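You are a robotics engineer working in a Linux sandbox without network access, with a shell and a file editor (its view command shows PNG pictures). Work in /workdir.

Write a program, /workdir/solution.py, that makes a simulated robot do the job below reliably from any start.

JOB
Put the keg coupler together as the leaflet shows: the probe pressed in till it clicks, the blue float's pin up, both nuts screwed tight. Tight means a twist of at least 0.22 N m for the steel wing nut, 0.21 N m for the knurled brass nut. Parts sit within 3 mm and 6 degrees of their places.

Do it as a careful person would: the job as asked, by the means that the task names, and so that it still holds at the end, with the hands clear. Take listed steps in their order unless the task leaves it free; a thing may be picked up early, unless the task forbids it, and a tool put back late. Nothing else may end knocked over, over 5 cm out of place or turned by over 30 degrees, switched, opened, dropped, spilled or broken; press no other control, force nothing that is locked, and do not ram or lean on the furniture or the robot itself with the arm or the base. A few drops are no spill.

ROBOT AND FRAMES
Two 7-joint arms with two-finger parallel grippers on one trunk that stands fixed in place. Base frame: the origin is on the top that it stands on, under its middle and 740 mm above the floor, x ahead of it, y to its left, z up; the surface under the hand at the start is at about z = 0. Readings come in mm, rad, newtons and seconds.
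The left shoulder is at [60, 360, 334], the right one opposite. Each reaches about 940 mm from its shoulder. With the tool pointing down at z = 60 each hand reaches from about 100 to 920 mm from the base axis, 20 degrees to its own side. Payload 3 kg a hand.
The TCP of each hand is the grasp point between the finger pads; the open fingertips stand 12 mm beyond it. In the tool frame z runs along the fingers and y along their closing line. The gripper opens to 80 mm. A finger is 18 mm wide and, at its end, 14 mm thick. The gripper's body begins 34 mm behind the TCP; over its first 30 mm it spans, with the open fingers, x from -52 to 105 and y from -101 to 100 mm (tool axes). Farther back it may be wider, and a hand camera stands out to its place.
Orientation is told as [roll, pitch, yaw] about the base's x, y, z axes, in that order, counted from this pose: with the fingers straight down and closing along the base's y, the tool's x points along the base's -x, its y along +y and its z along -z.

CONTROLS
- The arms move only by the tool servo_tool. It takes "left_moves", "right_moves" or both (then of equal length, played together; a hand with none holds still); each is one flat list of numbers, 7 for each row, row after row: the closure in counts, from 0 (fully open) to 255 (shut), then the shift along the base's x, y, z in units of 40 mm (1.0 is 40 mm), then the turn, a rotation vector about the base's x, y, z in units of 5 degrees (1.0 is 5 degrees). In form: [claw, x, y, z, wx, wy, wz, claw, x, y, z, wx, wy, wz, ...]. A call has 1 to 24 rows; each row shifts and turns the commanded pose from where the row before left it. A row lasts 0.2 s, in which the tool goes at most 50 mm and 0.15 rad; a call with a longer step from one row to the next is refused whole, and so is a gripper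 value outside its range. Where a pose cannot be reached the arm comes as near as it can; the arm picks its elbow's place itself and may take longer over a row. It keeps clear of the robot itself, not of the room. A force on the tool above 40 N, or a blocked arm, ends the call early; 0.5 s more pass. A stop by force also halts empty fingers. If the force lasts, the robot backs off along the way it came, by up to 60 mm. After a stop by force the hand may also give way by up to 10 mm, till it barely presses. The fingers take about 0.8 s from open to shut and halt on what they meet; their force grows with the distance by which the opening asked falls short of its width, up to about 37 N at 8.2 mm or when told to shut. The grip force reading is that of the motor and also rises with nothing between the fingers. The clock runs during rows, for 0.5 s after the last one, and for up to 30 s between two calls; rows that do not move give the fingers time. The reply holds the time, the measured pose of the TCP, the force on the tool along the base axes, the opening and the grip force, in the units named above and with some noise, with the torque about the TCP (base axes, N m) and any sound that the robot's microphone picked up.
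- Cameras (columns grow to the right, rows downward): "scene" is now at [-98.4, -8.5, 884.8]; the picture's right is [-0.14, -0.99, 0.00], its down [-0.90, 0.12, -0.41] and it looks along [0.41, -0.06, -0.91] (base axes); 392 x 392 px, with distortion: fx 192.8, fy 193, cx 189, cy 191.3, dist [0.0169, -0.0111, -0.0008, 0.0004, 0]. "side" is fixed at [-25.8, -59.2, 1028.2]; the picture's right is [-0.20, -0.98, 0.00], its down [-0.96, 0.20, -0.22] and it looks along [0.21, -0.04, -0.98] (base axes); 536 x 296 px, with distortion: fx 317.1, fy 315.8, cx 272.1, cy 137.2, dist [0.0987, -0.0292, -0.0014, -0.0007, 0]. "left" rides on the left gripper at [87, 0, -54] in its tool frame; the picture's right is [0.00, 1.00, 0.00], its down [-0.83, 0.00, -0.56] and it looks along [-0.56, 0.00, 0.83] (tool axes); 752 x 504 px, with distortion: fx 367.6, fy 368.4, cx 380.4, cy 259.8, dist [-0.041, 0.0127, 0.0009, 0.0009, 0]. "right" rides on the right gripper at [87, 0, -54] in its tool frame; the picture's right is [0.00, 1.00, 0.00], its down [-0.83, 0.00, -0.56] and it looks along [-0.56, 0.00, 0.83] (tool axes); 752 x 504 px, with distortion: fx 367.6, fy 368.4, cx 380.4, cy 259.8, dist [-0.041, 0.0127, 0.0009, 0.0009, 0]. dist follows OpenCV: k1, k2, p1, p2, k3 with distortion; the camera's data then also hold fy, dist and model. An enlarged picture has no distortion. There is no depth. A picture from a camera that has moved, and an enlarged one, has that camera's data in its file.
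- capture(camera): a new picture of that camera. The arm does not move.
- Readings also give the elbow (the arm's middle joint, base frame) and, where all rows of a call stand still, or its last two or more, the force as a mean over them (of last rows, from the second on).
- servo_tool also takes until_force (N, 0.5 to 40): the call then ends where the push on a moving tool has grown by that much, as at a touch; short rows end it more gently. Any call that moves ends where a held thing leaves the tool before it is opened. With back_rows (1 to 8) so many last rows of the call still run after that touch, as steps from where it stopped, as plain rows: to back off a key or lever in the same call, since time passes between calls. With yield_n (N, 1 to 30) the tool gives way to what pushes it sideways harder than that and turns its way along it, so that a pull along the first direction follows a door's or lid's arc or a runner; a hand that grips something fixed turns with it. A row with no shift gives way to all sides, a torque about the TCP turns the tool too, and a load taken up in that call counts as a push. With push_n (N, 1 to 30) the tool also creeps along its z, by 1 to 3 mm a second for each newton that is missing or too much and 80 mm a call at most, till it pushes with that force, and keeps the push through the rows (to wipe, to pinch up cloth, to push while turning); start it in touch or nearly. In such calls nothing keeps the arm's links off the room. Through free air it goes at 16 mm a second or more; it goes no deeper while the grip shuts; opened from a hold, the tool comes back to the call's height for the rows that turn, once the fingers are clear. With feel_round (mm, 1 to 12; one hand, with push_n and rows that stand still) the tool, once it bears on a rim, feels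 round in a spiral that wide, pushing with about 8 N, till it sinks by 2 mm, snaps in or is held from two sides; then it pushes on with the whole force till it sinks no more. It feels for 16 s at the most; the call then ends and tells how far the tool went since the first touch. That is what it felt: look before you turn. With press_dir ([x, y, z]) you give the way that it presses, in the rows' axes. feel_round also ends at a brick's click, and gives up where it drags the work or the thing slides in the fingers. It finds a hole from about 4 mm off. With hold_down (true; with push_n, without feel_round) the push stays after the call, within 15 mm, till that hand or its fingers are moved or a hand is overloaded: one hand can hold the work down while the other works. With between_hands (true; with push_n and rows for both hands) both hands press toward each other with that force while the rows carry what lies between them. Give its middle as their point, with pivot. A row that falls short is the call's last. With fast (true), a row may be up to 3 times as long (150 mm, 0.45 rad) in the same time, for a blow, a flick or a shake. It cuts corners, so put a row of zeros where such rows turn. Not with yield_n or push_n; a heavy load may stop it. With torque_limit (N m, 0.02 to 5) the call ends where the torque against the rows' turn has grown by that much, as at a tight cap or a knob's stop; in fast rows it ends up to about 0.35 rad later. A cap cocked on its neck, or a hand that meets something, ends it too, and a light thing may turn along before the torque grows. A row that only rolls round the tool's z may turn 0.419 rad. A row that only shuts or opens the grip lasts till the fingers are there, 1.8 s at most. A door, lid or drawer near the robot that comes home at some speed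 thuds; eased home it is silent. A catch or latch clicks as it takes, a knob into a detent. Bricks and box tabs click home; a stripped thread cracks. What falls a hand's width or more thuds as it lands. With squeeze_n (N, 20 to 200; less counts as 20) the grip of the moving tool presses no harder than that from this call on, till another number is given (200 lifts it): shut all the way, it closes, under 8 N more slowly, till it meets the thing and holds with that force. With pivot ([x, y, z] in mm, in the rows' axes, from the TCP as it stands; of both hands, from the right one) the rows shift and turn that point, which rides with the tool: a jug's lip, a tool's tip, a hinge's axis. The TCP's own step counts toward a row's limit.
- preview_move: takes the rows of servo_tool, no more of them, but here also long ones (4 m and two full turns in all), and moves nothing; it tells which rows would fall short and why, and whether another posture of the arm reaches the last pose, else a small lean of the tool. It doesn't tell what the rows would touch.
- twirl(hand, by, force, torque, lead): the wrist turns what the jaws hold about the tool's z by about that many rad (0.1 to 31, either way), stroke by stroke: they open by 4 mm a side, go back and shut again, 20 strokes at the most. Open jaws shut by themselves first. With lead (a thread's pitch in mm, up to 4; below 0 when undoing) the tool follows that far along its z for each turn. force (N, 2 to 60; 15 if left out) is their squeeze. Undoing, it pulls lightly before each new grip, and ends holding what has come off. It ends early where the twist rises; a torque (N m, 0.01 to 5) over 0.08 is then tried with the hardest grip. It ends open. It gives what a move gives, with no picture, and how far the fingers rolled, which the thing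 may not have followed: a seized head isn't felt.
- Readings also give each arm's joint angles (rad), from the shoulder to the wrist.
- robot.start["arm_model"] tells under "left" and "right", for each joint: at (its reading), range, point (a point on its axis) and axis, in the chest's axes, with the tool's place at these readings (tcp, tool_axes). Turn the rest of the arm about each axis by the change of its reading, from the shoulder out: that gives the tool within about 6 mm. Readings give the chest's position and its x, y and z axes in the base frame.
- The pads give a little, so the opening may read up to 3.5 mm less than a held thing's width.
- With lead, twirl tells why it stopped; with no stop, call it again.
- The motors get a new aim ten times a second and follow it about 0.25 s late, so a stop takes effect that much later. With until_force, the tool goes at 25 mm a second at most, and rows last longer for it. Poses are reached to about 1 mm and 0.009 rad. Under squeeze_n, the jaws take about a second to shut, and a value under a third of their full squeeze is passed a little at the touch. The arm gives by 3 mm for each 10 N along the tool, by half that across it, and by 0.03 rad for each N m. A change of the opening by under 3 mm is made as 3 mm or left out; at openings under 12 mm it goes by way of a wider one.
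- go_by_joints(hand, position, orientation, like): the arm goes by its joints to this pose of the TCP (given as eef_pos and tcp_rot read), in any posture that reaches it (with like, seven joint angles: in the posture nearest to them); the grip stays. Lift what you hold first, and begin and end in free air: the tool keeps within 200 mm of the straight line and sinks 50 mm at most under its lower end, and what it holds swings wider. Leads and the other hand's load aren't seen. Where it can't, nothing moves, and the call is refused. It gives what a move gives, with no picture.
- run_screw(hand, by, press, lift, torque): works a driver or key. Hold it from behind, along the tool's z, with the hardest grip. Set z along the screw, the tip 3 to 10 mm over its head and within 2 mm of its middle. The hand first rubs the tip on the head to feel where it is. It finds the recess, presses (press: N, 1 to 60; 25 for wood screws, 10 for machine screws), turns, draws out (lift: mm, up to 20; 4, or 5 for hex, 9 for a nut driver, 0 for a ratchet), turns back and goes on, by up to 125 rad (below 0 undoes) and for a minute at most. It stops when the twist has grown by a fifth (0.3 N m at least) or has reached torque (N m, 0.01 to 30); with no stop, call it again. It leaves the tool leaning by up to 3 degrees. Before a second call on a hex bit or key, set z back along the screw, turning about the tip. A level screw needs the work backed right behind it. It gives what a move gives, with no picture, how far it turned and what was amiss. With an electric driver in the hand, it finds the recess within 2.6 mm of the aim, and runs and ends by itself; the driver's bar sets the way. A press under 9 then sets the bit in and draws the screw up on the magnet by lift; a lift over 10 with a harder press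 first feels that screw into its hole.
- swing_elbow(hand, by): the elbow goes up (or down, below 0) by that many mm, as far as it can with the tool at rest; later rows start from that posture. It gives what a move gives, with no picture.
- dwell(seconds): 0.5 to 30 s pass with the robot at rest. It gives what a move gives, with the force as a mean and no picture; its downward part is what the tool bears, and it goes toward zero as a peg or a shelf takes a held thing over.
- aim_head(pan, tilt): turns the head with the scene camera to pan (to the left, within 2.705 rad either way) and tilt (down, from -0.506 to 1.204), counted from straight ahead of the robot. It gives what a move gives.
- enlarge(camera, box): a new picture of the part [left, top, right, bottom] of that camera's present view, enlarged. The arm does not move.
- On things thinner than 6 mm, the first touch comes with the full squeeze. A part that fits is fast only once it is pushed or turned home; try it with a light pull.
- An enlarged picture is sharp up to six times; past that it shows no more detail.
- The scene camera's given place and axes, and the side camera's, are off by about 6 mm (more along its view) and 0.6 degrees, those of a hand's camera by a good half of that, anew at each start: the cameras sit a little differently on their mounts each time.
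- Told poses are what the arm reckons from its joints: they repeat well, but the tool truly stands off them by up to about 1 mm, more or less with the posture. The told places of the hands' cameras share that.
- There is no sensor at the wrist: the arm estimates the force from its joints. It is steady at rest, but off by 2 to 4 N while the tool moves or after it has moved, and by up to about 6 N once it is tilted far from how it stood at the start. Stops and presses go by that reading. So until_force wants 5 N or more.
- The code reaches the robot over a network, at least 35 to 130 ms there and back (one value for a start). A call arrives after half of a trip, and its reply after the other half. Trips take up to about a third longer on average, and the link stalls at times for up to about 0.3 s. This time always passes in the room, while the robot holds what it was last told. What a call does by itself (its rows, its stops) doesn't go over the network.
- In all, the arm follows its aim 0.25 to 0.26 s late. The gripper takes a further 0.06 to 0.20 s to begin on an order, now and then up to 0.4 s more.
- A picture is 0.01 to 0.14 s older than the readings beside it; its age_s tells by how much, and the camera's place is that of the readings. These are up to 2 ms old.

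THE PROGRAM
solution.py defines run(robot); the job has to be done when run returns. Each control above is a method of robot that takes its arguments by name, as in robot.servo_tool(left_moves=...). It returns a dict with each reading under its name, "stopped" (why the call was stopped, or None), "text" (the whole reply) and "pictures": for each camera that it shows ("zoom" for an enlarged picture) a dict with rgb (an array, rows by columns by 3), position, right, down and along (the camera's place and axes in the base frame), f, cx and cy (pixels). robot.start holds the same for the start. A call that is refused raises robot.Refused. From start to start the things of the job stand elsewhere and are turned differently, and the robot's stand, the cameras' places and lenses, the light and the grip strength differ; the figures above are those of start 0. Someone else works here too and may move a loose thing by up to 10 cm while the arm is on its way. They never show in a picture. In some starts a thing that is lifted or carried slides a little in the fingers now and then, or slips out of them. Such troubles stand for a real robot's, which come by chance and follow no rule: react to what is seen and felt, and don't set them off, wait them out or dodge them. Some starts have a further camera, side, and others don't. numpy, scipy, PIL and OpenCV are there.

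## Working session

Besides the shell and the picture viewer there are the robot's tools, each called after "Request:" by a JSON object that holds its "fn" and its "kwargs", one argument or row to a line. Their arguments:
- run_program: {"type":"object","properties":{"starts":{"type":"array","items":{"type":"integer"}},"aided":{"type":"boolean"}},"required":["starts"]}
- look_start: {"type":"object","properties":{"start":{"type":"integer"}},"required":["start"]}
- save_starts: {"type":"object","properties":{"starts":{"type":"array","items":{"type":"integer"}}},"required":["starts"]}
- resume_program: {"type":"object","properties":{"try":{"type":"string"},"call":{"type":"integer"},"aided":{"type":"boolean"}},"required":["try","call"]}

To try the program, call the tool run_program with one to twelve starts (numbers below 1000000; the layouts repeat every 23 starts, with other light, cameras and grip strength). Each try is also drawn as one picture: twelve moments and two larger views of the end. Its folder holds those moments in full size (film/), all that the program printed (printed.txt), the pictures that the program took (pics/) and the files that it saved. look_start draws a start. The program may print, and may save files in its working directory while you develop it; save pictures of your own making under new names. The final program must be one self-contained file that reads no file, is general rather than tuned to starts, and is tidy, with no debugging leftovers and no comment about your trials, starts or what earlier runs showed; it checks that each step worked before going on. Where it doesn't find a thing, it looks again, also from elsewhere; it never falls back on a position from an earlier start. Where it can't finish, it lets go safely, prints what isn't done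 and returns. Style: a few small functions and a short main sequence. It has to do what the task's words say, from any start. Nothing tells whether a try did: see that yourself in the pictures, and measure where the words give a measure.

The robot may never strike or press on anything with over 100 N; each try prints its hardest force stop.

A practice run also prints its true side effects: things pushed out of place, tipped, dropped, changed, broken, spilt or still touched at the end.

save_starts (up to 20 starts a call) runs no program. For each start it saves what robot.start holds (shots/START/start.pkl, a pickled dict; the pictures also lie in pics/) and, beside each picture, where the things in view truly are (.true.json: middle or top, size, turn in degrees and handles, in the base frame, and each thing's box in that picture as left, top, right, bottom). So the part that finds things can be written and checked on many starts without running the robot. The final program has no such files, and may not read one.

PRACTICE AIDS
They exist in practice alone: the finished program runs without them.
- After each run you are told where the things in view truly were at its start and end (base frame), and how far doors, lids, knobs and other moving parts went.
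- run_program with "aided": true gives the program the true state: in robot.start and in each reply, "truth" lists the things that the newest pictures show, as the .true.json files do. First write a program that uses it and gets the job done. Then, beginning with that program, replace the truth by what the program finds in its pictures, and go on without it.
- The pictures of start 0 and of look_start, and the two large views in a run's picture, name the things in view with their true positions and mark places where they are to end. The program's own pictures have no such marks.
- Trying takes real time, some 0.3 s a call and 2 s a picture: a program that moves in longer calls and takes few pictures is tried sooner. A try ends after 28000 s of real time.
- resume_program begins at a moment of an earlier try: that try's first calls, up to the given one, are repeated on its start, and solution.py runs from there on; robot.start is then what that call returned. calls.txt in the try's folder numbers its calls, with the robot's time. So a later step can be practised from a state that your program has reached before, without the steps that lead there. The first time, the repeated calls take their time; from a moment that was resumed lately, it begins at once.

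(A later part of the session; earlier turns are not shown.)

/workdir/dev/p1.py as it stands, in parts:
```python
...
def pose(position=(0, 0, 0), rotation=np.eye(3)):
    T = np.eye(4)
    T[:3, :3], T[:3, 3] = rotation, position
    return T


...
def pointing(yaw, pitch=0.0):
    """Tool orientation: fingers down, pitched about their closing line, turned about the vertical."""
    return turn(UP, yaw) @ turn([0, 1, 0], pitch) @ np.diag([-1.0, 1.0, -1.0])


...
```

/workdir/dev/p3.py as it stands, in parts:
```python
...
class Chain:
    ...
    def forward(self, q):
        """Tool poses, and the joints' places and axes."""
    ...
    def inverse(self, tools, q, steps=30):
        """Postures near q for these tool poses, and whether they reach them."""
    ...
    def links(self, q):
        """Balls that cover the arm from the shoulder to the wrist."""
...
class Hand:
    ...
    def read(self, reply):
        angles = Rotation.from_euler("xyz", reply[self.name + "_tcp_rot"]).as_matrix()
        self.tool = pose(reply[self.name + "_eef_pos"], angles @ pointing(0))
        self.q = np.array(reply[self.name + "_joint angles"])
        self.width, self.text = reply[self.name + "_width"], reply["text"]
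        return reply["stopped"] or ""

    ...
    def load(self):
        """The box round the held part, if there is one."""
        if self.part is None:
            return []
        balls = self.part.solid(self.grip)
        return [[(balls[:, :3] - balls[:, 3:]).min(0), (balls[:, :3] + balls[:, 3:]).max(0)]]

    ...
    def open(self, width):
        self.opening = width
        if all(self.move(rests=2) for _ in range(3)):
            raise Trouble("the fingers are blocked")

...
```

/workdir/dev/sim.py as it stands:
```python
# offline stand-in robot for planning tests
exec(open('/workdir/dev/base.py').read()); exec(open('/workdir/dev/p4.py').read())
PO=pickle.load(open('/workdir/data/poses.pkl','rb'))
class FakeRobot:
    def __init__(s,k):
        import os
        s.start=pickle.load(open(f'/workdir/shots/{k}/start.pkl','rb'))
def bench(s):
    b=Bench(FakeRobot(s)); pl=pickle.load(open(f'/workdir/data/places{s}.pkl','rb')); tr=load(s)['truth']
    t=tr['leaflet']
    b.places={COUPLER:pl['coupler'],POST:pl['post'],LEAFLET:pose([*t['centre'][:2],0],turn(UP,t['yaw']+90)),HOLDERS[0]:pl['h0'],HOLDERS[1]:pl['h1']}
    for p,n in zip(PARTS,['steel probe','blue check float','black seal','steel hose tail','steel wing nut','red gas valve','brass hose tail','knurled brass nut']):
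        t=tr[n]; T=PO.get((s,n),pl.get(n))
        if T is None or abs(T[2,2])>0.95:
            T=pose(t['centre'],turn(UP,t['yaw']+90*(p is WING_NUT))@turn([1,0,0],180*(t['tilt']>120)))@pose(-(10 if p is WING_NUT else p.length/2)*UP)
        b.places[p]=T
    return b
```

Request:
{"fn": "run_program", "kwargs": {
  "starts": [14,15,16,17,18,19,20,21,22,1,3,11],
  "aided": true
}}

```text
start 14: the program ran to its end; ended at 1132 s after 669 calls; force stops 0; side effects: none; picture: runs/034_start14/film.png
truly, at the start (base frame, mm): black seal middle [248.0, 139.0, 28.0], turned 108.0 degrees; steel hose tail middle [214.0, -195.0, 43.0], turned 114.0 degrees; red gas valve middle [331.0, -323.0, 10.0], turned -122.0 degrees; brass hose tail middle [234.0, -241.0, 39.0], turned 114.0 degrees; steel probe middle [393.0, 141.0, 13.0], turned 104.0 degrees; steel wing nut middle [208.0, 39.0, 10.0], turned 68.0 degrees; knurled brass nut middle [360.0, -256.0, 10.0], turned -40.0 degrees; leaflet middle [586.0, -259.0, 133.0], turned -88.0 degrees
truly, at the end (base frame, mm): blue check float middle [330.0, -50.0, 103.0], turned 153.0 degrees; black seal middle [330.0, -50.0, 124.0], turned 89.0 degrees; steel hose tail middle [330.0, -51.0, 144.0], turned 149.0 degrees; red gas valve middle [331.0, -110.0, 85.0], turned -21.0 degrees; brass hose tail middle [331.0, -110.0, 109.0], turned 137.0 degrees; steel probe middle [330.0, -50.0, 82.0], turned 124.0 degrees; steel wing nut middle [330.0, -50.0, 126.0], turned 6.0 degrees; knurled brass nut middle [330.0, -110.0, 92.0], turned -68.0 degrees
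Done.

start 15: the program ran to its end; ended at 1057 s after 655 calls; force stops 0; side effects: none; picture: runs/034_start15/film.png
truly, at the start (base frame, mm): blue check float middle [381.0, 113.0, 13.0], turned 179.0 degrees; black seal middle [232.0, 186.0, 28.0], turned 81.0 degrees; steel hose tail middle [286.0, -316.0, 43.0], turned 102.0 degrees; red gas valve middle [397.0, -267.0, 10.0], turned -14.0 degrees; brass hose tail middle [296.0, -365.0, 39.0], turned 102.0 degrees; steel probe middle [333.0, 221.0, 13.0], turned 175.0 degrees; steel wing nut middle [163.0, 35.0, 10.0], turned -46.0 degrees; knurled brass nut middle [406.0, -130.0, 10.0], turned 87.0 degrees; leaflet middle [558.0, -243.0, 133.0], turned -88.0 degrees; gas parts holder middle [286.0, -316.0, 17.0], turned -78.0 degrees; black linen tray middle [440.0, -660.0, 18.0], turned -90.0 degrees; beer parts holder middle [239.0, 235.0, 16.0], turned -99.0 degrees
truly, at the end (base frame, mm): blue check float middle [330.0, -50.0, 103.0], turned 169.0 degrees; black seal middle [330.0, -50.0, 124.0], turned 41.0 degrees; steel hose tail middle [330.0, -50.0, 144.0], turned 110.0 degrees; red gas valve middle [330.0, -110.0, 85.0], turned -86.0 degrees; brass hose tail middle [330.0, -110.0, 109.0], turned -174.0 degrees; steel probe middle [330.0, -50.0, 82.0], turned -174.0 degrees; steel wing nut middle [330.0, -50.0, 126.0], turned -123.0 degrees; knurled brass nut middle [330.0, -110.0, 92.0], turned 16.0 degrees
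mount red valve - no free way for the left arm
Done.

start 16: the program ran to its end; ended at 928 s after 404 calls; force stops 0; side effects: none; picture: runs/034_start16/film.png
truly, at the start (base frame, mm): steel hose tail middle [200.0, -247.0, 43.0], turned 103.0 degrees; red gas valve middle [298.0, -241.0, 10.0], turned 161.0 degrees; brass hose tail middle [212.0, -296.0, 39.0], turned 103.0 degrees; steel probe middle [261.0, 88.0, 13.0], turned -77.0 degrees; steel wing nut middle [165.0, 138.0, 10.0], turned -149.0 degrees; knurled brass nut middle [437.0, -40.0, 10.0], turned 180.0 degrees; leaflet middle [596.0, -237.0, 133.0], turned -87.0 degrees; beer parts holder middle [300.0, 233.0, 16.0], turned -99.0 degrees; gas parts holder middle [200.0, -247.0, 17.0], turned -77.0 degrees
truly, at the end (base frame, mm): black seal middle [330.0, -50.0, 124.0], turned 90.0 degrees; steel hose tail middle [330.0, -50.0, 144.0], turned 121.0 degrees; red gas valve middle [298.0, -241.0, 10.0], turned 161.0 degrees; brass hose tail middle [212.0, -296.0, 39.0], turned 103.0 degrees; steel probe middle [330.0, -50.0, 82.0], turned -33.0 degrees; steel wing nut middle [424.0, 181.0, 15.0], turned -6.0 degrees; knurled brass nut middle [437.0, -40.0, 10.0], turned 180.0 degrees
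mount steel wing nut - stopped in row 3 (right hand): the held thing left the tool; the commanded pose is now the measured one
mount steel wing nut - there is no room for a hand
mount steel wing nut - there is no room for a hand
mount steel wing nut - there is no room for a hand
mount steel wing nut - there is no room for a hand
mount steel wing nut - there is no room for a hand
mount steel wing nut - there is no room for a hand
mount steel wing nut - there is no room for a hand
mount steel wing nut - there is no room for a hand
mount steel wing nut - there is no room for a hand
Not done: mount steel wing nut, tighten steel wing nut, mount red valve, mount brass hose tail, mount knurled brass nut, tighten knurled brass nut

start 17: the program ran to its end; ended at 1090 s after 665 calls; force stops 0; side effects: none; picture: runs/034_start17/film.png
truly, at the start (base frame, mm): black seal middle [259.0, 183.0, 28.0], turned 104.0 degrees; steel hose tail middle [130.0, -150.0, 43.0], turned 105.0 degrees; red gas valve middle [290.0, -235.0, 10.0], turned 149.0 degrees; brass hose tail middle [143.0, -199.0, 39.0], turned 105.0 degrees; steel probe middle [174.0, 205.0, 13.0], turned 56.0 degrees; steel wing nut middle [235.0, -193.0, 10.0], turned -116.0 degrees; knurled brass nut middle [337.0, -273.0, 10.0], turned 90.0 degrees; beer parts holder middle [247.0, 232.0, 16.0], turned -76.0 degrees; leaflet middle [603.0, -253.0, 133.0], turned -82.0 degrees; gas parts holder middle [130.0, -150.0, 17.0], turned -75.0 degrees; black linen tray middle [440.0, -660.0, 18.0], turned -90.0 degrees
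truly, at the end (base frame, mm): blue check float middle [329.0, -50.0, 103.0], turned 29.0 degrees; black seal middle [330.0, -49.0, 124.0], turned 162.0 degrees; steel hose tail middle [330.0, -49.0, 144.0], turned 149.0 degrees; red gas valve middle [330.0, -110.0, 85.0], turned -145.0 degrees; brass hose tail middle [330.0, -111.0, 109.0], turned 17.0 degrees; steel probe middle [330.0, -50.0, 82.0], turned -174.0 degrees; steel wing nut middle [330.0, -50.0, 126.0], turned -141.0 degrees; knurled brass nut middle [330.0, -110.0, 92.0], turned 48.0 degrees
Done.

start 18: the program ran to its end; ended at 1645 s after 773 calls; force stops 0; side effects: none; picture: runs/034_start18/film.png
truly, at the start (base frame, mm): black seal middle [211.0, 151.0, 28.0], turned 76.0 degrees; steel hose tail middle [291.0, -301.0, 43.0], turned 96.0 degrees; red gas valve middle [374.0, -235.0, 10.0], turned -155.0 degrees; brass hose tail middle [296.0, -350.0, 39.0], turned 96.0 degrees; steel probe middle [436.0, 88.0, 13.0], turned 16.0 degrees; steel wing nut middle [20.0, 155.0, 10.0], turned 118.0 degrees; knurled brass nut middle [190.0, -89.0, 10.0], turned -172.0 degrees; black linen tray middle [440.0, -660.0, 18.0], turned -90.0 degrees; leaflet middle [599.0, -235.0, 133.0], turned -87.0 degrees; gas parts holder middle [291.0, -301.0, 17.0], turned -84.0 degrees; beer parts holder middle [223.0, 200.0, 16.0], turned -104.0 degrees
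truly, at the end (base frame, mm): black seal middle [330.0, -50.0, 124.0], turned 81.0 degrees; steel hose tail middle [330.0, -50.0, 144.0], turned 91.0 degrees; red gas valve middle [330.0, -110.0, 85.0], turned -166.0 degrees; brass hose tail middle [330.0, -110.0, 109.0], turned 142.0 degrees; steel probe middle [330.0, -50.0, 82.0], turned 4.0 degrees; steel wing nut middle [330.0, -50.0, 126.0], turned -166.0 degrees; knurled brass nut middle [330.0, -110.0, 92.0], turned 129.0 degrees
prepare - stopped in row 4 (left hand): the arm was blocked (forearm on something outside); the commanded pose is now the measured one
mount steel probe - it is nowhere to be seen
mount steel wing nut - no free way for the left arm
mount steel wing nut - no free way for the left arm
mount steel wing nut - no free way for the left arm
mount steel wing nut - there is no room for a hand
mount steel wing nut - no free way for the left arm
mount steel wing nut - it is not where it was
mount steel wing nut - no free way for the left arm
Done.

start 19: the program ran to its end; ended at 1382 s after 844 calls; force stops 0; side effects: none; picture: runs/034_start19/film.png
truly, at the start (base frame, mm): black seal middle [127.0, 10.0, 28.0], turned 79.0 degrees; steel hose tail middle [161.0, -210.0, 43.0], turned 82.0 degrees; red gas valve middle [206.0, 60.0, 10.0], turned -152.0 degrees; brass hose tail middle [154.0, -260.0, 39.0], turned 82.0 degrees; steel probe middle [343.0, 125.0, 13.0], turned -3.0 degrees; steel wing nut middle [428.0, -24.0, 10.0], turned 110.0 degrees; knurled brass nut middle [212.0, -41.0, 10.0], turned 117.0 degrees; leaflet middle [598.0, -240.0, 133.0], turned -94.0 degrees; black linen tray middle [440.0, -660.0, 18.0], turned -90.0 degrees
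truly, at the end (base frame, mm): black seal middle [330.0, -50.0, 124.0], turned 107.0 degrees; steel hose tail middle [330.0, -50.0, 144.0], turned 99.0 degrees; red gas valve middle [330.0, -109.0, 85.0], turned 118.0 degrees; brass hose tail middle [331.0, -109.0, 109.0], turned -45.0 degrees; steel probe middle [330.0, -50.0, 82.0], turned 126.0 degrees; steel wing nut middle [330.0, -50.0, 126.0], turned 89.0 degrees; knurled brass nut middle [330.0, -110.0, 92.0], turned 63.0 degrees
prepare - stopped in row 5 (left hand): the arm was blocked (forearm on something outside); the commanded pose is now the measured one
mount red valve - it is not properly in the fingers
mount red valve - it is not where it was
mount red valve - stopped in row 2 (right hand): the held thing left the tool; the commanded pose is now the measured one
mount red valve - it is not where it was
mount knurled brass nut - it is not where it was
Done.

start 20: the program ran to its end; ended at 1353 s after 791 calls; force stops 0; side effects: none; picture: runs/034_start20/film.png
truly, at the start (base frame, mm): steel hose tail middle [165.0, -224.0, 43.0], turned 89.0 degrees; red gas valve middle [368.0, -182.0, 10.0], turned -76.0 degrees; brass hose tail middle [164.0, -274.0, 39.0], turned 89.0 degrees; steel probe middle [380.0, 92.0, 13.0], turned 68.0 degrees; steel wing nut middle [143.0, 27.0, 10.0], turned 140.0 degrees; knurled brass nut middle [233.0, -168.0, 10.0], turned -50.0 degrees; leaflet middle [609.0, -237.0, 133.0], turned -88.0 degrees; beer parts holder middle [246.0, 166.0, 16.0], turned -72.0 degrees; black linen tray middle [440.0, -660.0, 18.0], turned -90.0 degrees; gas parts holder middle [165.0, -224.0, 17.0], turned -91.0 degrees
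truly, at the end (base frame, mm): steel hose tail middle [330.0, -50.0, 144.0], turned 121.0 degrees; red gas valve middle [330.0, -110.0, 85.0], turned -118.0 degrees; brass hose tail middle [330.0, -110.0, 109.0], turned 15.0 degrees; steel probe middle [330.0, -50.0, 82.0], turned -66.0 degrees; steel wing nut middle [330.0, -50.0, 126.0], turned 34.0 degrees; knurled brass nut middle [330.0, -110.0, 92.0], turned -123.0 degrees
prepare - stopped in row 4 (left hand): the arm was blocked (forearm on something outside); the commanded pose is now the measured one
prepare - stopped in row 3 (left hand): the arm was blocked (forearm on something outside); the commanded pose is now the measured one
mount steel probe - no free way for the left arm
mount steel probe - no free way for the left arm
mount red valve - no free way for the left arm
mount red valve - no free way for the left arm
mount red valve - it is not where it was
mount knurled brass nut - it is not where it was
Done.

start 21: the program ran to its end; ended at 1459 s after 844 calls; force stops 0; side effects: none; picture: runs/034_start21/film.png
truly, at the start (base frame, mm): blue check float middle [166.0, 213.0, 13.0], turned 151.0 degrees; black seal middle [134.0, 62.0, 28.0], turned 98.0 degrees; steel hose tail middle [295.0, -271.0, 43.0], turned 75.0 degrees; red gas valve middle [381.0, -250.0, 10.0], turned 33.0 degrees; brass hose tail middle [282.0, -320.0, 39.0], turned 75.0 degrees; steel probe middle [389.0, 46.0, 15.0], turned 109.0 degrees; steel wing nut middle [220.0, -61.0, 10.0], turned 158.0 degrees; knurled brass nut middle [110.0, -51.0, 10.0], turned 70.0 degrees; leaflet middle [585.0, -264.0, 133.0], turned -83.0 degrees; black linen tray middle [440.0, -660.0, 18.0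], turned -90.0 degrees; gas parts holder middle [295.0, -271.0, 17.0], turned -105.0 degrees; beer parts holder middle [127.0, 111.0, 16.0], turned -82.0 degrees
truly, at the end (base frame, mm): blue check float middle [330.0, -49.0, 103.0], turned -76.0 degrees; black seal middle [330.0, -50.0, 124.0], turned 60.0 degrees; steel hose tail middle [330.0, -51.0, 144.0], turned 89.0 degrees; red gas valve middle [330.0, -109.0, 85.0], turned -55.0 degrees; brass hose tail middle [330.0, -110.0, 109.0], turned -174.0 degrees; steel probe middle [330.0, -50.0, 82.0], turned -166.0 degrees; steel wing nut middle [330.0, -50.0, 126.0], turned 114.0 degrees; knurled brass nut middle [330.0, -110.0, 92.0], turned -23.0 degrees
mount red valve - it is not properly in the fingers
mount red valve - it is not where it was
Done.

start 22: the program ran to its end; ended at 1300 s after 795 calls; force stops 0; side effects: none; picture: runs/034_start22/film.png
truly, at the start (base frame, mm): steel hose tail middle [205.0, -163.0, 43.0], turned 117.0 degrees; red gas valve middle [367.0, -170.0, 10.0], turned 125.0 degrees; brass hose tail middle [228.0, -207.0, 39.0], turned 117.0 degrees; steel probe middle [472.0, -74.0, 13.0], turned 14.0 degrees; steel wing nut middle [417.0, 252.0, 10.0], turned -175.0 degrees; knurled brass nut middle [509.0, 29.0, 10.0], turned 51.0 degrees; leaflet middle [643.0, -248.0, 133.0], turned -96.0 degrees; beer parts holder middle [248.0, 96.0, 16.0], turned -67.0 degrees
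truly, at the end (base frame, mm): steel hose tail middle [381.0, -50.0, 144.0], turned 149.0 degrees; red gas valve middle [380.0, -110.0, 85.0], turned 161.0 degrees; brass hose tail middle [380.0, -110.0, 109.0], turned 107.0 degrees; steel probe middle [380.0, -50.0, 82.0], turned -16.0 degrees; steel wing nut middle [380.0, -50.0, 126.0], turned 88.0 degrees; knurled brass nut middle [380.0, -110.0, 92.0], turned -92.0 degrees
mount steel probe - it does not go in
mount knurled brass nut - stopped in row 3 (right hand): the held thing left the tool; the commanded pose is now the measured one
Done.

start 1: the program ran to its end; ended at 1258 s after 771 calls; force stops 0; side effects: none; picture: runs/034_start1/film.png
truly, at the start (base frame, mm): blue check float middle [332.0, 271.0, 13.0], turned 3.0 degrees; black seal middle [132.0, 81.0, 28.0], turned 86.0 degrees; steel hose tail middle [195.0, -144.0, 43.0], turned 71.0 degrees; red gas valve middle [353.0, -316.0, 10.0], turned -3.0 degrees; brass hose tail middle [179.0, -191.0, 39.0], turned 71.0 degrees; steel probe middle [151.0, 245.0, 13.0], turned 154.0 degrees; steel wing nut middle [335.0, 188.0, 10.0], turned -93.0 degrees; knurled brass nut middle [378.0, 100.0, 10.0], turned 173.0 degrees; leaflet middle [526.0, -237.0, 133.0], turned -84.0 degrees
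truly, at the end (base frame, mm): blue check float middle [329.0, -50.0, 103.0], turned -30.0 degrees; black seal middle [330.0, -50.0, 124.0], turned 67.0 degrees; steel hose tail middle [331.0, -50.0, 144.0], turned 130.0 degrees; red gas valve middle [331.0, -110.0, 85.0], turned -27.0 degrees; brass hose tail middle [331.0, -110.0, 109.0], turned 85.0 degrees; steel probe middle [330.0, -50.0, 82.0], turned -178.0 degrees; steel wing nut middle [330.0, -50.0, 126.0], turned -136.0 degrees; knurled brass nut middle [330.0, -110.0, 92.0], turned 111.0 degrees
mount black seal - stopped in row 10 (right hand): the held thing left the tool; the commanded pose is now the measured one
mount black seal - the robot finds no way for the right arm
mount black seal - the robot finds no way for the right arm
mount black seal - it is not where it was
mount steel wing nut - it is not where it was
Done.

start 3: the program ran to its end; ended at 1123 s after 673 calls; force stops 0; side effects: none; picture: runs/034_start3/film.png
truly, at the start (base frame, mm): black seal middle [276.0, 131.0, 28.0], turned 65.0 degrees; steel hose tail middle [285.0, -307.0, 43.0], turned 62.0 degrees; red gas valve middle [222.0, 40.0, 10.0], turned 120.0 degrees; brass hose tail middle [262.0, -352.0, 39.0], turned 62.0 degrees; steel probe middle [250.0, 311.0, 13.0], turned 64.0 degrees; steel wing nut middle [448.0, 21.0, 10.0], turned -137.0 degrees; knurled brass nut middle [159.0, -262.0, 10.0], turned 55.0 degrees; leaflet middle [564.0, -250.0, 133.0], turned -94.0 degrees; black linen tray middle [440.0, -660.0, 18.0], turned -90.0 degrees; gas parts holder middle [285.0, -307.0, 17.0], turned -118.0 degrees
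truly, at the end (base frame, mm): black seal middle [330.0, -49.0, 124.0], turned 49.0 degrees; steel hose tail middle [329.0, -50.0, 144.0], turned 110.0 degrees; red gas valve middle [330.0, -110.0, 85.0], turned -162.0 degrees; brass hose tail middle [331.0, -110.0, 109.0], turned 108.0 degrees; steel probe middle [330.0, -50.0, 82.0], turned 115.0 degrees; steel wing nut middle [330.0, -50.0, 126.0], turned 153.0 degrees; knurled brass nut middle [330.0, -110.0, 92.0], turned 82.0 degrees
prepare - stopped in row 6 (left hand): the arm was blocked (forearm on something outside); the commanded pose is now the measured one
prepare - stopped in row 1 (left hand): the arm was blocked (forearm on something outside); the commanded pose is now the measured one
mount knurled brass nut - it is not where it was
Done.

start 11: the program ran to its end; ended at 1081 s after 664 calls; force stops 0; side effects: none; picture: runs/034_start11/film.png
truly, at the start (base frame, mm): blue check float middle [219.0, 53.0, 6.0], turned -148.0 degrees; black seal middle [191.0, 103.0, 28.0], turned 123.0 degrees; steel hose tail middle [154.0, -195.0, 43.0], turned 97.0 degrees; red gas valve middle [179.0, 0.0, 10.0], turned -177.0 degrees; brass hose tail middle [160.0, -245.0, 39.0], turned 97.0 degrees; steel probe middle [82.0, 135.0, 13.0], turned -113.0 degrees; steel wing nut middle [335.0, 181.0, 10.0], turned -64.0 degrees; knurled brass nut middle [334.0, -250.0, 10.0], turned 119.0 degrees; leaflet middle [528.0, -256.0, 133.0], turned -91.0 degrees
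truly, at the end (base frame, mm): blue check float middle [331.0, -50.0, 103.0], turned 163.0 degrees; black seal middle [330.0, -50.0, 124.0], turned 64.0 degrees; steel hose tail middle [330.0, -50.0, 144.0], turned 139.0 degrees; red gas valve middle [330.0, -110.0, 85.0], turned -141.0 degrees; brass hose tail middle [331.0, -110.0, 109.0], turned 9.0 degrees; steel probe middle [330.0, -50.0, 82.0], turned 117.0 degrees; steel wing nut middle [330.0, -50.0, 125.0], turned -129.0 degrees; knurled brass nut middle [330.0, -110.0, 92.0], turned 79.0 degrees
Done.
```

```bash
cd /workdir/runs; for s in 18 19 20 3; do echo "== $s"; head -12 034_start$s/moves.txt | cut -c1-200; python3 - <<E
import pickle,numpy as np
s=pickle.load(open('/workdir/shots/$s/start.pkl','rb')); print(s['left_eef_pos'],s['left_tcp_rot'],s['left_joint angles'],s['left_elbow'],s['right_eef_pos'])
d=pickle.load(open('034_start$s/log.pkl','rb')); print({k:d['places'][k][:3,3].round() for k in ('POST','COUPLER')})
E
done
```

```text
== 18
c1 1 r0.7 move<recover<attempt l [410.4, 13.3, 357.1] w80.0 g0.1 F[0.1, 0.1, -0.1] Mz0.01 
c2 2 r0.6 move<recover<attempt r [447.8, -491.2, 339.5] w80.0 g0.1 F[0.3, -0.3, -0.1] Mz0.0 
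c3 3 r0.8 move<prepare<attempt l [329.4, 13.8, 370.2] w80.0 g0.0 F[-0.7, -0.1, 0.1] Mz-0.16 
c4 6 r1.6 move<prepare<attempt l [330.8, 157.3, 368.7] w80.0 g0.0 F[-1.4, -0.7, -0.9] Mz0.12 the left forearm leant on something, up to 42 N | hardest press of base, trunk or arm so far: 40 N | stoppe
c5 7 r1.1 move<recover<attempt l [330.8, 157.4, 368.7] w80.0 g0.1 F[-1.4, -0.7, -1.0] Mz0.1 hardest press of base, trunk or arm so far: 40 N
c6 8 r0.9 move<recover<attempt r [448.2, -491.3, 339.9] w80.0 g0.0 F[-0.2, -0.5, 0.9] Mz0.08 hardest press of base, trunk or arm so far: 40 N
c7 8 r0.6 move<prepare<attempt l [329.8, 157.5, 369.7] w80.0 g0.0 F[-1.7, -0.4, -0.9] Mz0.01 hardest press of base, trunk or arm so far: 40 N
c8 9 r0.6 move<prepare<attempt l [330.0, 169.9, 369.9] w80.0 g0.1 F[-1.6, -0.5, -0.3] Mz-0.02 hardest press of base, trunk or arm so far: 40 N
c9 11 r0.9 move<prepare<attempt r [329.6, -490.0, 369.5] w80.0 g0.1 F[-0.2, -2.0, -0.9] Mz-0.01 hardest press of base, trunk or arm so far: 40 N
c10 12 r0.8 move<prepare<attempt r [329.6, -490.4, 370.6] w80.0 g0.0 F[-0.1, -1.7, -0.5] Mz-0.04 hardest press of base, trunk or arm so far: 40 N
c11 12 r0.7 move<recover<attempt l [330.1, 169.8, 370.1] w80.0 g0.1 F[-1.7, -0.2, -1.0] Mz-0.03 hardest press of base, trunk or arm so far: 40 N
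c12 14 r0.8 move<recover<attempt r [329.7, -490.4, 370.6] w80.0 g0.0 F[0.0, -1.7, -0.7] Mz-0.04 hardest press of base, trunk or arm so far: 40 N
[410.4, 13.3, 357.2] [0.0, 0.0, 0.0] [0.695, -0.183, 0.08, 2.21, 0.016, 1.114, 0.768] [74.0, 340.1, 659.9] [448.0, -491.0, 339.5]
{'POST': array([549.,  28.,   0.]), 'COUPLER': array([330., -50.,   0.])}
== 19
c1 1 r0.8 move<recover<attempt l [484.5, -25.7, 299.4] w80.1 g0.2 F[-0.2, -0.1, 0.0] Mz0.01 
c2 2 r0.7 move<recover<attempt r [393.4, -508.3, 378.3] w80.1 g0.0 F[-0.1, 0.0, -0.1] Mz-0.03 
c3 4 r1.3 move<prepare<attempt l [329.9, -25.4, 370.4] w80.1 g0.0 F[-0.6, -1.9, 0.4] Mz0.14 
c4 6 r1.9 move<prepare<attempt l [330.5, 159.4, 367.6] w80.1 g0.0 F[0.9, -2.2, 0.9] Mz0.07 the left forearm leant on something, up to 76 N | hardest press of base, trunk or arm so far: 73 N | stopped 
c5 7 r0.9 move<recover<attempt l [330.4, 159.3, 367.6] w80.1 g0.0 F[1.0, -2.1, 0.9] Mz0.07 hardest press of base, trunk or arm so far: 73 N
c6 8 r0.7 move<recover<attempt r [393.4, -508.4, 378.3] w80.1 g0.2 F[0.2, -0.4, -0.1] Mz0.0 hardest press of base, trunk or arm so far: 73 N
c7 9 r0.5 move<prepare<attempt l [330.3, 159.3, 369.7] w80.1 g0.0 F[0.0, -2.2, 0.5] Mz0.1 hardest press of base, trunk or arm so far: 73 N
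c8 10 r0.6 move<prepare<attempt l [329.4, 170.4, 370.4] w80.1 g0.0 F[0.1, -1.8, 0.6] Mz0.08 hardest press of base, trunk or arm so far: 73 N
c9 11 r0.7 move<prepare<attempt r [329.7, -507.8, 369.6] w80.1 g0.1 F[-0.7, -0.1, -0.9] Mz-0.08 hardest press of base, trunk or arm so far: 73 N
c10 11 r0.6 move<prepare<attempt r [330.2, -507.9, 369.9] w80.1 g0.0 F[-0.3, -0.1, -0.6] Mz-0.08 hardest press of base, trunk or arm so far: 73 N
c11 12 r0.9 move<recover<attempt l [329.6, 170.3, 370.6] w80.1 g0.1 F[0.0, -1.7, 0.8] Mz-0.01 hardest press of base, trunk or arm so far: 73 N
c12 13 r0.7 move<recover<attempt r [330.2, -507.9, 369.8] w80.1 g0.0 F[-0.3, -0.1, -0.6] Mz-0.08 hardest press of base, trunk or arm so far: 73 N
[484.5, -25.7, 299.6] [0.0, 0.0, 0.0] [0.658, 0.108, 0.082, 2.019, -0.01, 1.014, 0.745] [147.0, 283.8, 639.0] [393.7, -508.2, 378.3]
{'POST': array([549.,  28.,   0.]), 'COUPLER': array([330., -50.,   0.])}
== 20
c1 1 r0.7 move<recover<attempt l [410.3, 17.5, 299.0] w80.2 g0.1 F[0.0, 0.1, 0.0] Mz0.0 
c2 2 r0.6 move<recover<attempt r [557.4, -382.0, 326.0] w80.2 g0.0 F[0.0, 0.1, -0.1] Mz0.03 
c3 3 r0.8 move<prepare<attempt l [329.2, 17.2, 370.5] w80.2 g0.1 F[1.9, -0.3, 1.1] Mz-0.05 
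c4 5 r1.0 move<prepare<attempt l [330.6, 168.0, 368.0] w80.2 g0.1 F[1.4, -0.2, 1.8] Mz0.02 the left forearm leant on something, up to 19 N | stopped in row 4 (left hand): the arm was blocked (forearm 
c5 6 r0.7 move<recover<attempt l [330.4, 168.1, 368.0] w80.2 g0.1 F[1.4, -0.2, 1.9] Mz0.03 the left forearm leant on something, up to 12 N
c6 7 r1.0 move<recover<attempt r [557.4, -382.1, 325.8] w80.2 g0.1 F[-0.2, 0.0, -0.4] Mz0.0 the left forearm leant on something, up to 11 N
c7 8 r0.5 move<prepare<attempt l [330.2, 167.6, 369.4] w80.2 g0.0 F[0.9, 0.9, 1.5] Mz-0.06 the left forearm leant on something, up to 27 N
c8 8 r0.5 move<prepare<attempt l [329.7, 169.4, 369.6] w80.2 g0.0 F[0.2, -2.6, 2.7] Mz0.01 the left forearm leant on something, up to 38 N | hardest press of base, trunk or arm so far: 38 N
c9 10 r1.2 move<prepare<attempt r [556.6, -400.9, 330.2] w80.2 g0.0 F[-0.1, 0.9, -2.0] Mz0.01 the left forearm leant on something, up to 52 N | hardest press of base, trunk or arm so far: 48 N | stopp
c10 12 r0.6 move<recover<attempt l [329.8, 170.1, 369.2] w80.2 g0.1 F[0.8, -2.5, 2.9] Mz-0.03 hardest press of base, trunk or arm so far: 48 N
c11 12 r1.0 move<recover<attempt r [556.6, -400.9, 330.2] w80.2 g0.0 F[0.0, 0.9, -2.0] Mz0.01 hardest press of base, trunk or arm so far: 48 N
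c12 13 r0.6 move<prepare<attempt l [329.6, 170.1, 370.3] w80.2 g0.2 F[1.6, -0.5, 2.4] Mz-0.11 hardest press of base, trunk or arm so far: 48 N
[410.3, 17.4, 299.1] [0.0, 0.0, 0.002] [0.654, -0.134, 0.117, 2.313, 0.019, 0.962, 0.761] [85.2, 328.9, 658.3] [557.5, -381.8, 326.0]
{'POST': array([550.,  28.,  -0.]), 'COUPLER': array([330., -50.,   0.])}
== 3
c1 1 r0.8 move<recover<attempt l [482.1, -55.2, 387.3] w79.9 g0.0 F[0.1, 0.0, 0.0] Mz-0.02 
c2 2 r0.8 move<recover<attempt r [484.1, -466.4, 300.0] w79.9 g0.1 F[0.3, 0.6, -0.2] Mz0.0 
c3 4 r1.2 move<prepare<attempt l [330.0, -55.3, 369.9] w79.9 g0.0 F[0.0, 1.2, 0.7] Mz-0.06 
c4 7 r2.0 move<prepare<attempt l [329.1, 143.2, 366.1] w79.9 g0.1 F[-0.7, -0.7, 0.3] Mz-0.04 the left forearm leant on something, up to 65 N | hardest press of base, trunk or arm so far: 62 N | stoppe
c5 8 r1.0 move<recover<attempt l [329.1, 143.1, 366.2] w79.9 g0.1 F[-0.6, -0.5, 0.4] Mz-0.03 hardest press of base, trunk or arm so far: 62 N
c6 9 r0.8 move<recover<attempt r [484.1, -466.4, 300.0] w79.9 g0.1 F[-0.8, 0.6, 0.1] Mz-0.03 hardest press of base, trunk or arm so far: 62 N
c7 10 r0.7 move<prepare<attempt l [329.8, 143.1, 369.7] w79.9 g0.1 F[0.0, -0.1, 0.3] Mz-0.16 hardest press of base, trunk or arm so far: 62 N
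c8 12 r1.5 move<prepare<attempt l [330.3, 159.6, 369.3] w79.9 g0.0 F[0.0, -0.1, 0.3] Mz0.0 the left forearm leant on something, up to 46 N | hardest press of base, trunk or arm so far: 62 N | stopped 
c9 13 r0.7 move<recover<attempt l [330.3, 159.7, 369.2] w79.9 g0.0 F[0.1, -0.1, 0.3] Mz0.0 hardest press of base, trunk or arm so far: 62 N
c10 14 r0.9 move<recover<attempt r [484.1, -466.4, 300.0] w79.9 g0.1 F[-1.0, -0.9, -0.7] Mz-0.04 hardest press of base, trunk or arm so far: 62 N
c11 14 r0.5 move<prepare<attempt l [330.5, 159.6, 370.2] w79.9 g0.0 F[-0.5, 0.2, -0.1] Mz-0.02 hardest press of base, trunk or arm so far: 62 N
c12 15 r0.7 move<prepare<attempt l [329.9, 170.6, 369.5] w79.9 g0.1 F[-0.3, -0.7, 0.1] Mz-0.09 hardest press of base, trunk or arm so far: 62 N
[482.1, -55.2, 387.4] [0.0, 0.0, 0.002] [0.74, 0.103, 0.038, 1.796, -0.003, 1.244, 0.782] [142.0, 281.1, 640.1] [484.4, -466.1, 300.0]
{'POST': array([549.,  30.,  -1.]), 'COUPLER': array([330., -50.,   0.])}
```

```bash
cd /workdir/runs; python3 - <<'E'
import pickle,numpy as np
for s in range(23):
    d=pickle.load(open(f'/workdir/shots/{s}/start.pkl','rb')); pl=pickle.load(open(f'/workdir/data/places{s}.pkl','rb'))
    print(s,d['left_eef_pos'],d['left_tcp_rot'],d['right_eef_pos'],'post',pl['post'][:2,3].round(),np.round(d['left_joint angles'],1))
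E
grep -h "crack\|strip" 034_*/notes.txt | head; grep -h "EVENT" 034_*/notes.txt | sed 's/^\[[^]]*\] //' | sed 's/[0-9.]\+/#/g' | cut -c1-200 | sort | uniq -c | sort -rn | head -40
```

```text
0 [478.8, 77.8, 307.4] [0.0, 0.0, 0.0] [472.3, -339.9, 351.0] post [549.  30.] [ 0.5 -0.1  0.1  2.3  0.   1.   0.6]
1 [561.3, 322.2, 329.1] [0.0, 0.0, 0.0] [546.7, -130.0, 369.8] post [549.  32.] [ 0.  -0.1  0.1  2.2  0.   1.   0.1]
2 [472.3, 111.3, 387.0] [0.0, -0.002, 0.0] [552.1, -394.4, 322.3] post [549.  28.] [ 0.4 -0.2  0.1  2.2  0.   1.2  0.5]
3 [482.1, -55.2, 387.4] [0.0, 0.0, 0.002] [484.4, -466.1, 300.0] post [549.  30.] [ 0.7  0.1  0.   1.8 -0.   1.2  0.8]
4 [551.9, 93.5, 287.0] [0.0, 0.0, -0.001] [494.4, -338.1, 319.5] post [600.  31.] [ 0.4  0.1  0.1  2.1 -0.   1.   0.5]
5 [479.0, 75.9, 305.7] [0.0, 0.0, 0.0] [540.4, -377.3, 334.7] post [549.  31.] [ 0.5 -0.1  0.1  2.2  0.   1.   0.6]
6 [526.9, 290.9, 327.4] [0.0, 0.0, 0.002] [598.0, -283.1, 337.5] post [549.  31.] [ 0.1 -0.2  0.1  2.3  0.   1.   0.1]
7 [410.7, 5.6, 374.6] [0.0, 0.0, 0.0] [370.1, -485.6, 364.6] post [550.  31.] [ 0.6 -0.2  0.1  2.2  0.   1.2  0.8]
8 [483.6, -41.9, 344.8] [0.0, 0.0, 0.002] [452.2, -496.2, 325.6] post [549.  28.] [ 0.7  0.1  0.1  1.9 -0.   1.1  0.8]
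9 [644.5, 131.4, 341.8] [0.0, 0.0, 0.002] [478.3, -309.5, 336.6] post [599.  29.] [ 0.3  0.2  0.1  1.7 -0.   1.2  0.4]
10 [647.2, 179.8, 278.0] [0.0, 0.0, 0.0] [437.1, -310.6, 339.2] post [549.  32.] [ 0.2  0.2  0.1  1.9 -0.   1.   0.3]
11 [480.3, 68.5, 382.1] [-0.002, 0.0, 0.002] [575.4, -323.4, 367.6] post [550.  31.] [ 0.5 -0.1  0.1  2.1  0.   1.2  0.6]
12 [479.8, 71.6, 319.2] [0.0, 0.0, 0.0] [464.8, -408.2, 329.0] post [550.  28.] [ 0.5 -0.1  0.1  2.2  0.   1.   0.6]
13 [582.4, 182.1, 364.8] [0.0, 0.0, 0.0] [584.5, -353.9, 387.0] post [599.  32.] [ 0.2 -0.   0.1  2.   0.   1.2  0.3]
14 [563.4, 222.5, 328.3] [0.0, 0.0, 0.0] [573.7, -340.8, 313.7] post [550.  28.] [ 0.2 -0.1  0.1  2.2  0.   1.   0.3]
15 [407.7, 46.2, 310.1] [0.0, 0.0, 0.0] [501.0, -414.8, 301.5] post [550.  31.] [ 0.6 -0.2  0.2  2.4  0.   1.   0.7]
16 [531.5, 153.7, 292.2] [0.0, 0.0, 0.002] [512.8, -273.8, 324.3] post [549.  28.] [ 0.3 -0.1  0.1  2.2  0.   1.   0.4]
17 [407.7, 47.7, 283.3] [0.0, 0.0, 0.0] [393.7, -441.5, 387.1] post [549.  28.] [ 0.6 -0.2  0.2  2.4  0.   0.9  0.7]
18 [410.4, 13.3, 357.2] [0.0, 0.0, 0.0] [448.0, -491.0, 339.5] post [550.  28.] [ 0.7 -0.2  0.1  2.2  0.   1.1  0.8]
19 [484.5, -25.7, 299.6] [0.0, 0.0, 0.0] [393.7, -508.2, 378.3] post [549.  29.] [ 0.7  0.1  0.1  2.  -0.   1.   0.7]
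20 [410.3, 17.4, 299.1] [0.0, 0.0, 0.002] [557.5, -381.8, 326.0] post [549.  31.] [ 0.7 -0.1  0.1  2.3  0.   1.   0.8]
21 [408.0, 44.9, 352.0] [0.0, 0.0, -0.002] [480.3, -468.7, 315.2] post [550.  30.] [ 0.6 -0.3  0.1  2.3  0.   1.1  0.7]
22 [538.7, 215.1, 312.7] [0.0, 0.0, 0.0] [613.6, -289.8, 379.5] post [598.  29.] [ 0.2 -0.1  0.1  2.3  0.   1.   0.3]
    478 EVENT move<<genexpr><open hardest press of base, trunk or arm so far: # N
    335 EVENT travel<go<approach hardest press of base, trunk or arm so far: # N
    272 EVENT move<screw<grip hardest press of base, trunk or arm so far: # N
    205 EVENT move<insert<put hardest press of base, trunk or arm so far: # N
    175 EVENT move<take<mount hardest press of base, trunk or arm so far: # N
    146 EVENT move<recover<attempt hardest press of base, trunk or arm so far: # N
    136 EVENT move<grip<wind hardest press of base, trunk or arm so far: # N
    112 EVENT move<screw<wind hardest press of base, trunk or arm so far: # N
    102 EVENT move<examine<inspect hardest press of base, trunk or arm so far: # N
     86 EVENT travel<go<park hardest press of base, trunk or arm so far: # N
     71 EVENT move<examine<take hardest press of base, trunk or arm so far: # N
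     54 EVENT move<examine<check_base hardest press of base, trunk or arm so far: # N
     53 EVENT move<approach<inspect hardest press of base, trunk or arm so far: # N
     42 EVENT move<approach<take hardest press of base, trunk or arm so far: # N
     40 EVENT travel<go<look_from hardest press of base, trunk or arm so far: # N
     36 EVENT travel<go<survey hardest press of base, trunk or arm so far: # N
     35 EVENT move<withdraw<let_go hardest press of base, trunk or arm so far: # N
     35 EVENT move<approach<put hardest press of base, trunk or arm so far: # N
     18 EVENT move<prepare<attempt hardest press of base, trunk or arm so far: # N
     17 EVENT move<screw<wind stopped in row # (left hand): the torque grew by the amount asked; the commanded pose is now the measured one
     14 EVENT wind<tighten<attempt fingers rolled: # | strokes: #
     11 EVENT wind<tighten<attempt fingers rolled: # | strokes: # | stopped: the twist at the wrist rose to the torque asked for
     11 EVENT move<screw<wind hardest press of base, trunk or arm so far: # N | stopped in row # (left hand): the torque grew by the amount asked; the commanded pose is now the measured one
      8 EVENT wind<tighten<attempt hardest press of base, trunk or arm so far: # N | fingers rolled: # | strokes: #
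      8 EVENT move<withdraw<tighten hardest press of base, trunk or arm so far: # N
      8 EVENT move<tighten<attempt hardest press of base, trunk or arm so far: # N
      8 EVENT move<push<press heard: snap
      8 EVENT move<approach<tighten hardest press of base, trunk or arm so far: # N
      5 EVENT wind<tighten<attempt hardest press of base, trunk or arm so far: # N | fingers rolled: # | strokes: # | stopped: the twist at the wrist rose to the torque asked for
      5 EVENT move<prepare<attempt the left forearm leant on something, up to # N | hardest press of base, trunk or arm so far: # N | stopped in row # (left hand): the arm was blocked (forearm on something ou
      5 EVENT move<examine<take right hand out of reach, approached as far as the arm can: row # (row #: the arm would meet the robot's body; short by # mm and # rad)
      4 EVENT move<withdraw<push hardest press of base, trunk or arm so far: # N
      4 EVENT move<push<press heard: snap | hardest press of base, trunk or arm so far: # N
      4 EVENT move<push<press hardest press of base, trunk or arm so far: # N
      4 EVENT move<lay<recover hardest press of base, trunk or arm so far: # N
      4 EVENT move<approach<push hardest press of base, trunk or arm so far: # N
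      4 EVENT move<approach<lay hardest press of base, trunk or arm so far: # N
      2 EVENT move<take<mount stopped in row # (right hand): the held thing left the tool; the commanded pose is now the measured one
      2 EVENT move<recover<attempt the left forearm leant on something, up to # N
      1 EVENT travel<go<approach heard: thud | hardest press of base, trunk or arm so far: # N
```

```bash
cd /workdir/runs; head -c 900 034_start19/calls.txt; ls 034_start19 | head -30; cat > /tmp/e4.py <<'E'
exec(open('/workdir/dev/sim.py').read())
for s in (18,19,20,3,8,7,10,1,6):
    b=bench(s); h=b.hands[0]; q=h.q[None]; out=[]
    x,y,z=h.tool[:3,3]
    for target in ([330,y,370],[330,max(y,100),370],[330,max(y,150),370]):
        for p in np.linspace(h.chain.forward(q)[0][0][:3,3],target,12):
            q,_=h.chain.inverse(pose(p,pointing(0))[None],q,5)
        L=h.chain.links(q)[0]; out.append((q[0].round(2),(L[:,1]+L[:,3]).max().round(),L[4,:3].round()))
    print(s,*out,sep='\n  ')
E
OMP_NUM_THREADS=1 python3 /tmp/e4.py
```

```text
1 1.0 s servo_tool
2 2.0 s servo_tool
3 3.5 s servo_tool
4 6.1 s servo_tool
5 7.1 s servo_tool
6 8.1 s servo_tool
7 8.9 s servo_tool
8 9.7 s servo_tool
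9 10.7 s servo_tool
10 11.4 s servo_tool
11 12.4 s servo_tool
12 13.4 s servo_tool
13 14.4 s servo_tool
14 16.4 s go_by_joints
15 17.3 s servo_tool
16 19.0 s go_by_joints
17 19.1 s capture
18 19.2 s capture
19 20.7 s go_by_joints
20 20.8 s enlarge
21 20.9 s enlarge
22 22.9 s go_by_joints
23 23.0 s enlarge
24 23.1 s enlarge
25 23.8 s capture
26 23.9 s capture
27 54.0 s enlarge
28 54.9 s enlarge
29 55.9 s enlarge
30 60.6 s enlarge
31 61.7 s enlarge
32 64.3 s enlarge
33 65.6 s enlarge
34 67.1 s enlarge
35 82.1 s enlarge
36 85.5 s enlarge
37 87.2 s enlarge
38 90.4 s enlarge
39 93.8 s go_by_joints
40 95.2 s servo_tool
41 96.7 s go_by_joints
42 98.3 s go_by_joints
43 99.3 s servo_tool
44 99.4 s enlarge
45 102.2 s servo_tool
46 102.3 s enlarge
4c0.pkl
c10.pkl
c102.pkl
c117.pkl
c156.pkl
c202.pkl
c240.pkl
c279.pkl
c350.pkl
c381.pkl
c397.pkl
c4.pkl
c487.pkl
c507.pkl
c517.pkl
c561.pkl
c568.pkl
c662.pkl
c839.pkl
calls.txt
film
film.png
log.pkl
moves.txt
notes.txt
pics
printed.txt
solution.py
18
  (array([ 0.75, -0.36,  0.14,  2.35,  0.06,  1.15,  0.86]), np.float64(508.0), array([-12., 343., 656.]))
  (array([ 0.71, -0.57,  0.05,  2.52,  0.03,  1.19,  0.74]), np.float64(543.0), array([-53., 386., 643.]))
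  (array([ 0.67, -0.68, -0.01,  2.6 , -0.01,  1.22,  0.67]), np.float64(556.0), array([-76., 405., 632.]))
19
  (array([ 0.76, -0.26,  0.19,  2.25,  0.05,  1.15,  0.92]), np.float64(492.0), array([  6., 322., 658.]))
  (array([ 0.7 , -0.57,  0.05,  2.52,  0.03,  1.19,  0.74]), np.float64(542.0), array([-54., 385., 643.]))
  (array([ 0.67, -0.68, -0.01,  2.6 , -0.  ,  1.22,  0.66]), np.float64(555.0), array([-76., 405., 632.]))
20
  (array([ 0.71, -0.37,  0.17,  2.36,  0.07,  1.15,  0.85]), np.float64(507.0), array([-17., 343., 655.]))
  (array([ 0.68, -0.57,  0.08,  2.52,  0.05,  1.19,  0.73]), np.float64(538.0), array([-57., 381., 642.]))
  (array([ 0.64, -0.68,  0.02,  2.6 ,  0.01,  1.22,  0.65]), np.float64(551.0), array([-79., 400., 631.]))
3
  (array([ 0.84, -0.19,  0.14,  2.18,  0.03,  1.15,  0.97]), np.float64(488.0), array([ 24., 308., 658.]))
  (array([ 0.77, -0.57, -0.  ,  2.52,  0.  ,  1.19,  0.77]), np.float64(550.0), array([-47., 394., 645.]))
  (array([ 0.73, -0.68, -0.06,  2.6 , -0.04,  1.22,  0.7 ]), np.float64(565.0), array([-69., 415., 633.]))
8
  (array([ 0.78, -0.22,  0.18,  2.21,  0.04,  1.15,  0.94]), np.float64(491.0), array([ 15., 314., 658.]))
  (array([ 0.72, -0.57,  0.04,  2.52,  0.02,  1.19,  0.75]), np.float64(544.0), array([-52., 387., 644.]))
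  (array([ 0.68, -0.68, -0.02,  2.6 , -0.01,  1.22,  0.67]), np.float64(558.0), array([-75., 407., 632.]))
7
  (array([ 0.7 , -0.34,  0.2 ,  2.33,  0.07,  1.15,  0.86]), np.float64(501.0), array([-12., 336., 655.]))
  (array([ 0.66, -0.57,  0.09,  2.52,  0.05,  1.19,  0.72]), np.float64(537.0), array([-58., 379., 642.]))
  (array([ 0.63, -0.68,  0.03,  2.6 ,  0.02,  1.22,  0.64]), np.float64(549.0), array([-81., 398., 630.]))
10
  (array([ 0.36, -0.76,  0.19,  2.64,  0.14,  1.25,  0.46]), np.float64(510.0), array([-118.,  358.,  612.]))
  (array([ 0.36, -0.76,  0.19,  2.64,  0.14,  1.25,  0.46]), np.float64(510.0), array([-118.,  358.,  612.]))
  (array([ 0.36, -0.76,  0.19,  2.64,  0.14,  1.25,  0.46]), np.float64(510.0), array([-118.,  358.,  612.]))
1
  (array([ 0.05, -0.95,  0.07,  2.75,  0.06,  1.34,  0.08]), np.float64(510.0), array([-153.,  316.,  583.]))
  (array([ 0.05, -0.95,  0.07,  2.75,  0.06,  1.34,  0.08]), np.float64(510.0), array([-153.,  316.,  583.]))
  (array([ 0.05, -0.95,  0.07,  2.75,  0.06,  1.34,  0.08]), np.float64(510.0), array([-153.,  316.,  583.]))
6
  (array([ 0.14, -0.92,  0.09,  2.74,  0.07,  1.33,  0.18]), np.float64(509.0), array([-152.,  332.,  586.]))
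  (array([ 0.14, -0.92,  0.09,  2.74,  0.07,  1.33,  0.18]), np.float64(509.0), array([-152.,  332.,  586.]))
  (array([ 0.14, -0.92,  0.09,  2.74,  0.07,  1.33,  0.18]), np.float64(509.0), array([-152.,  332.,  586.]))
```

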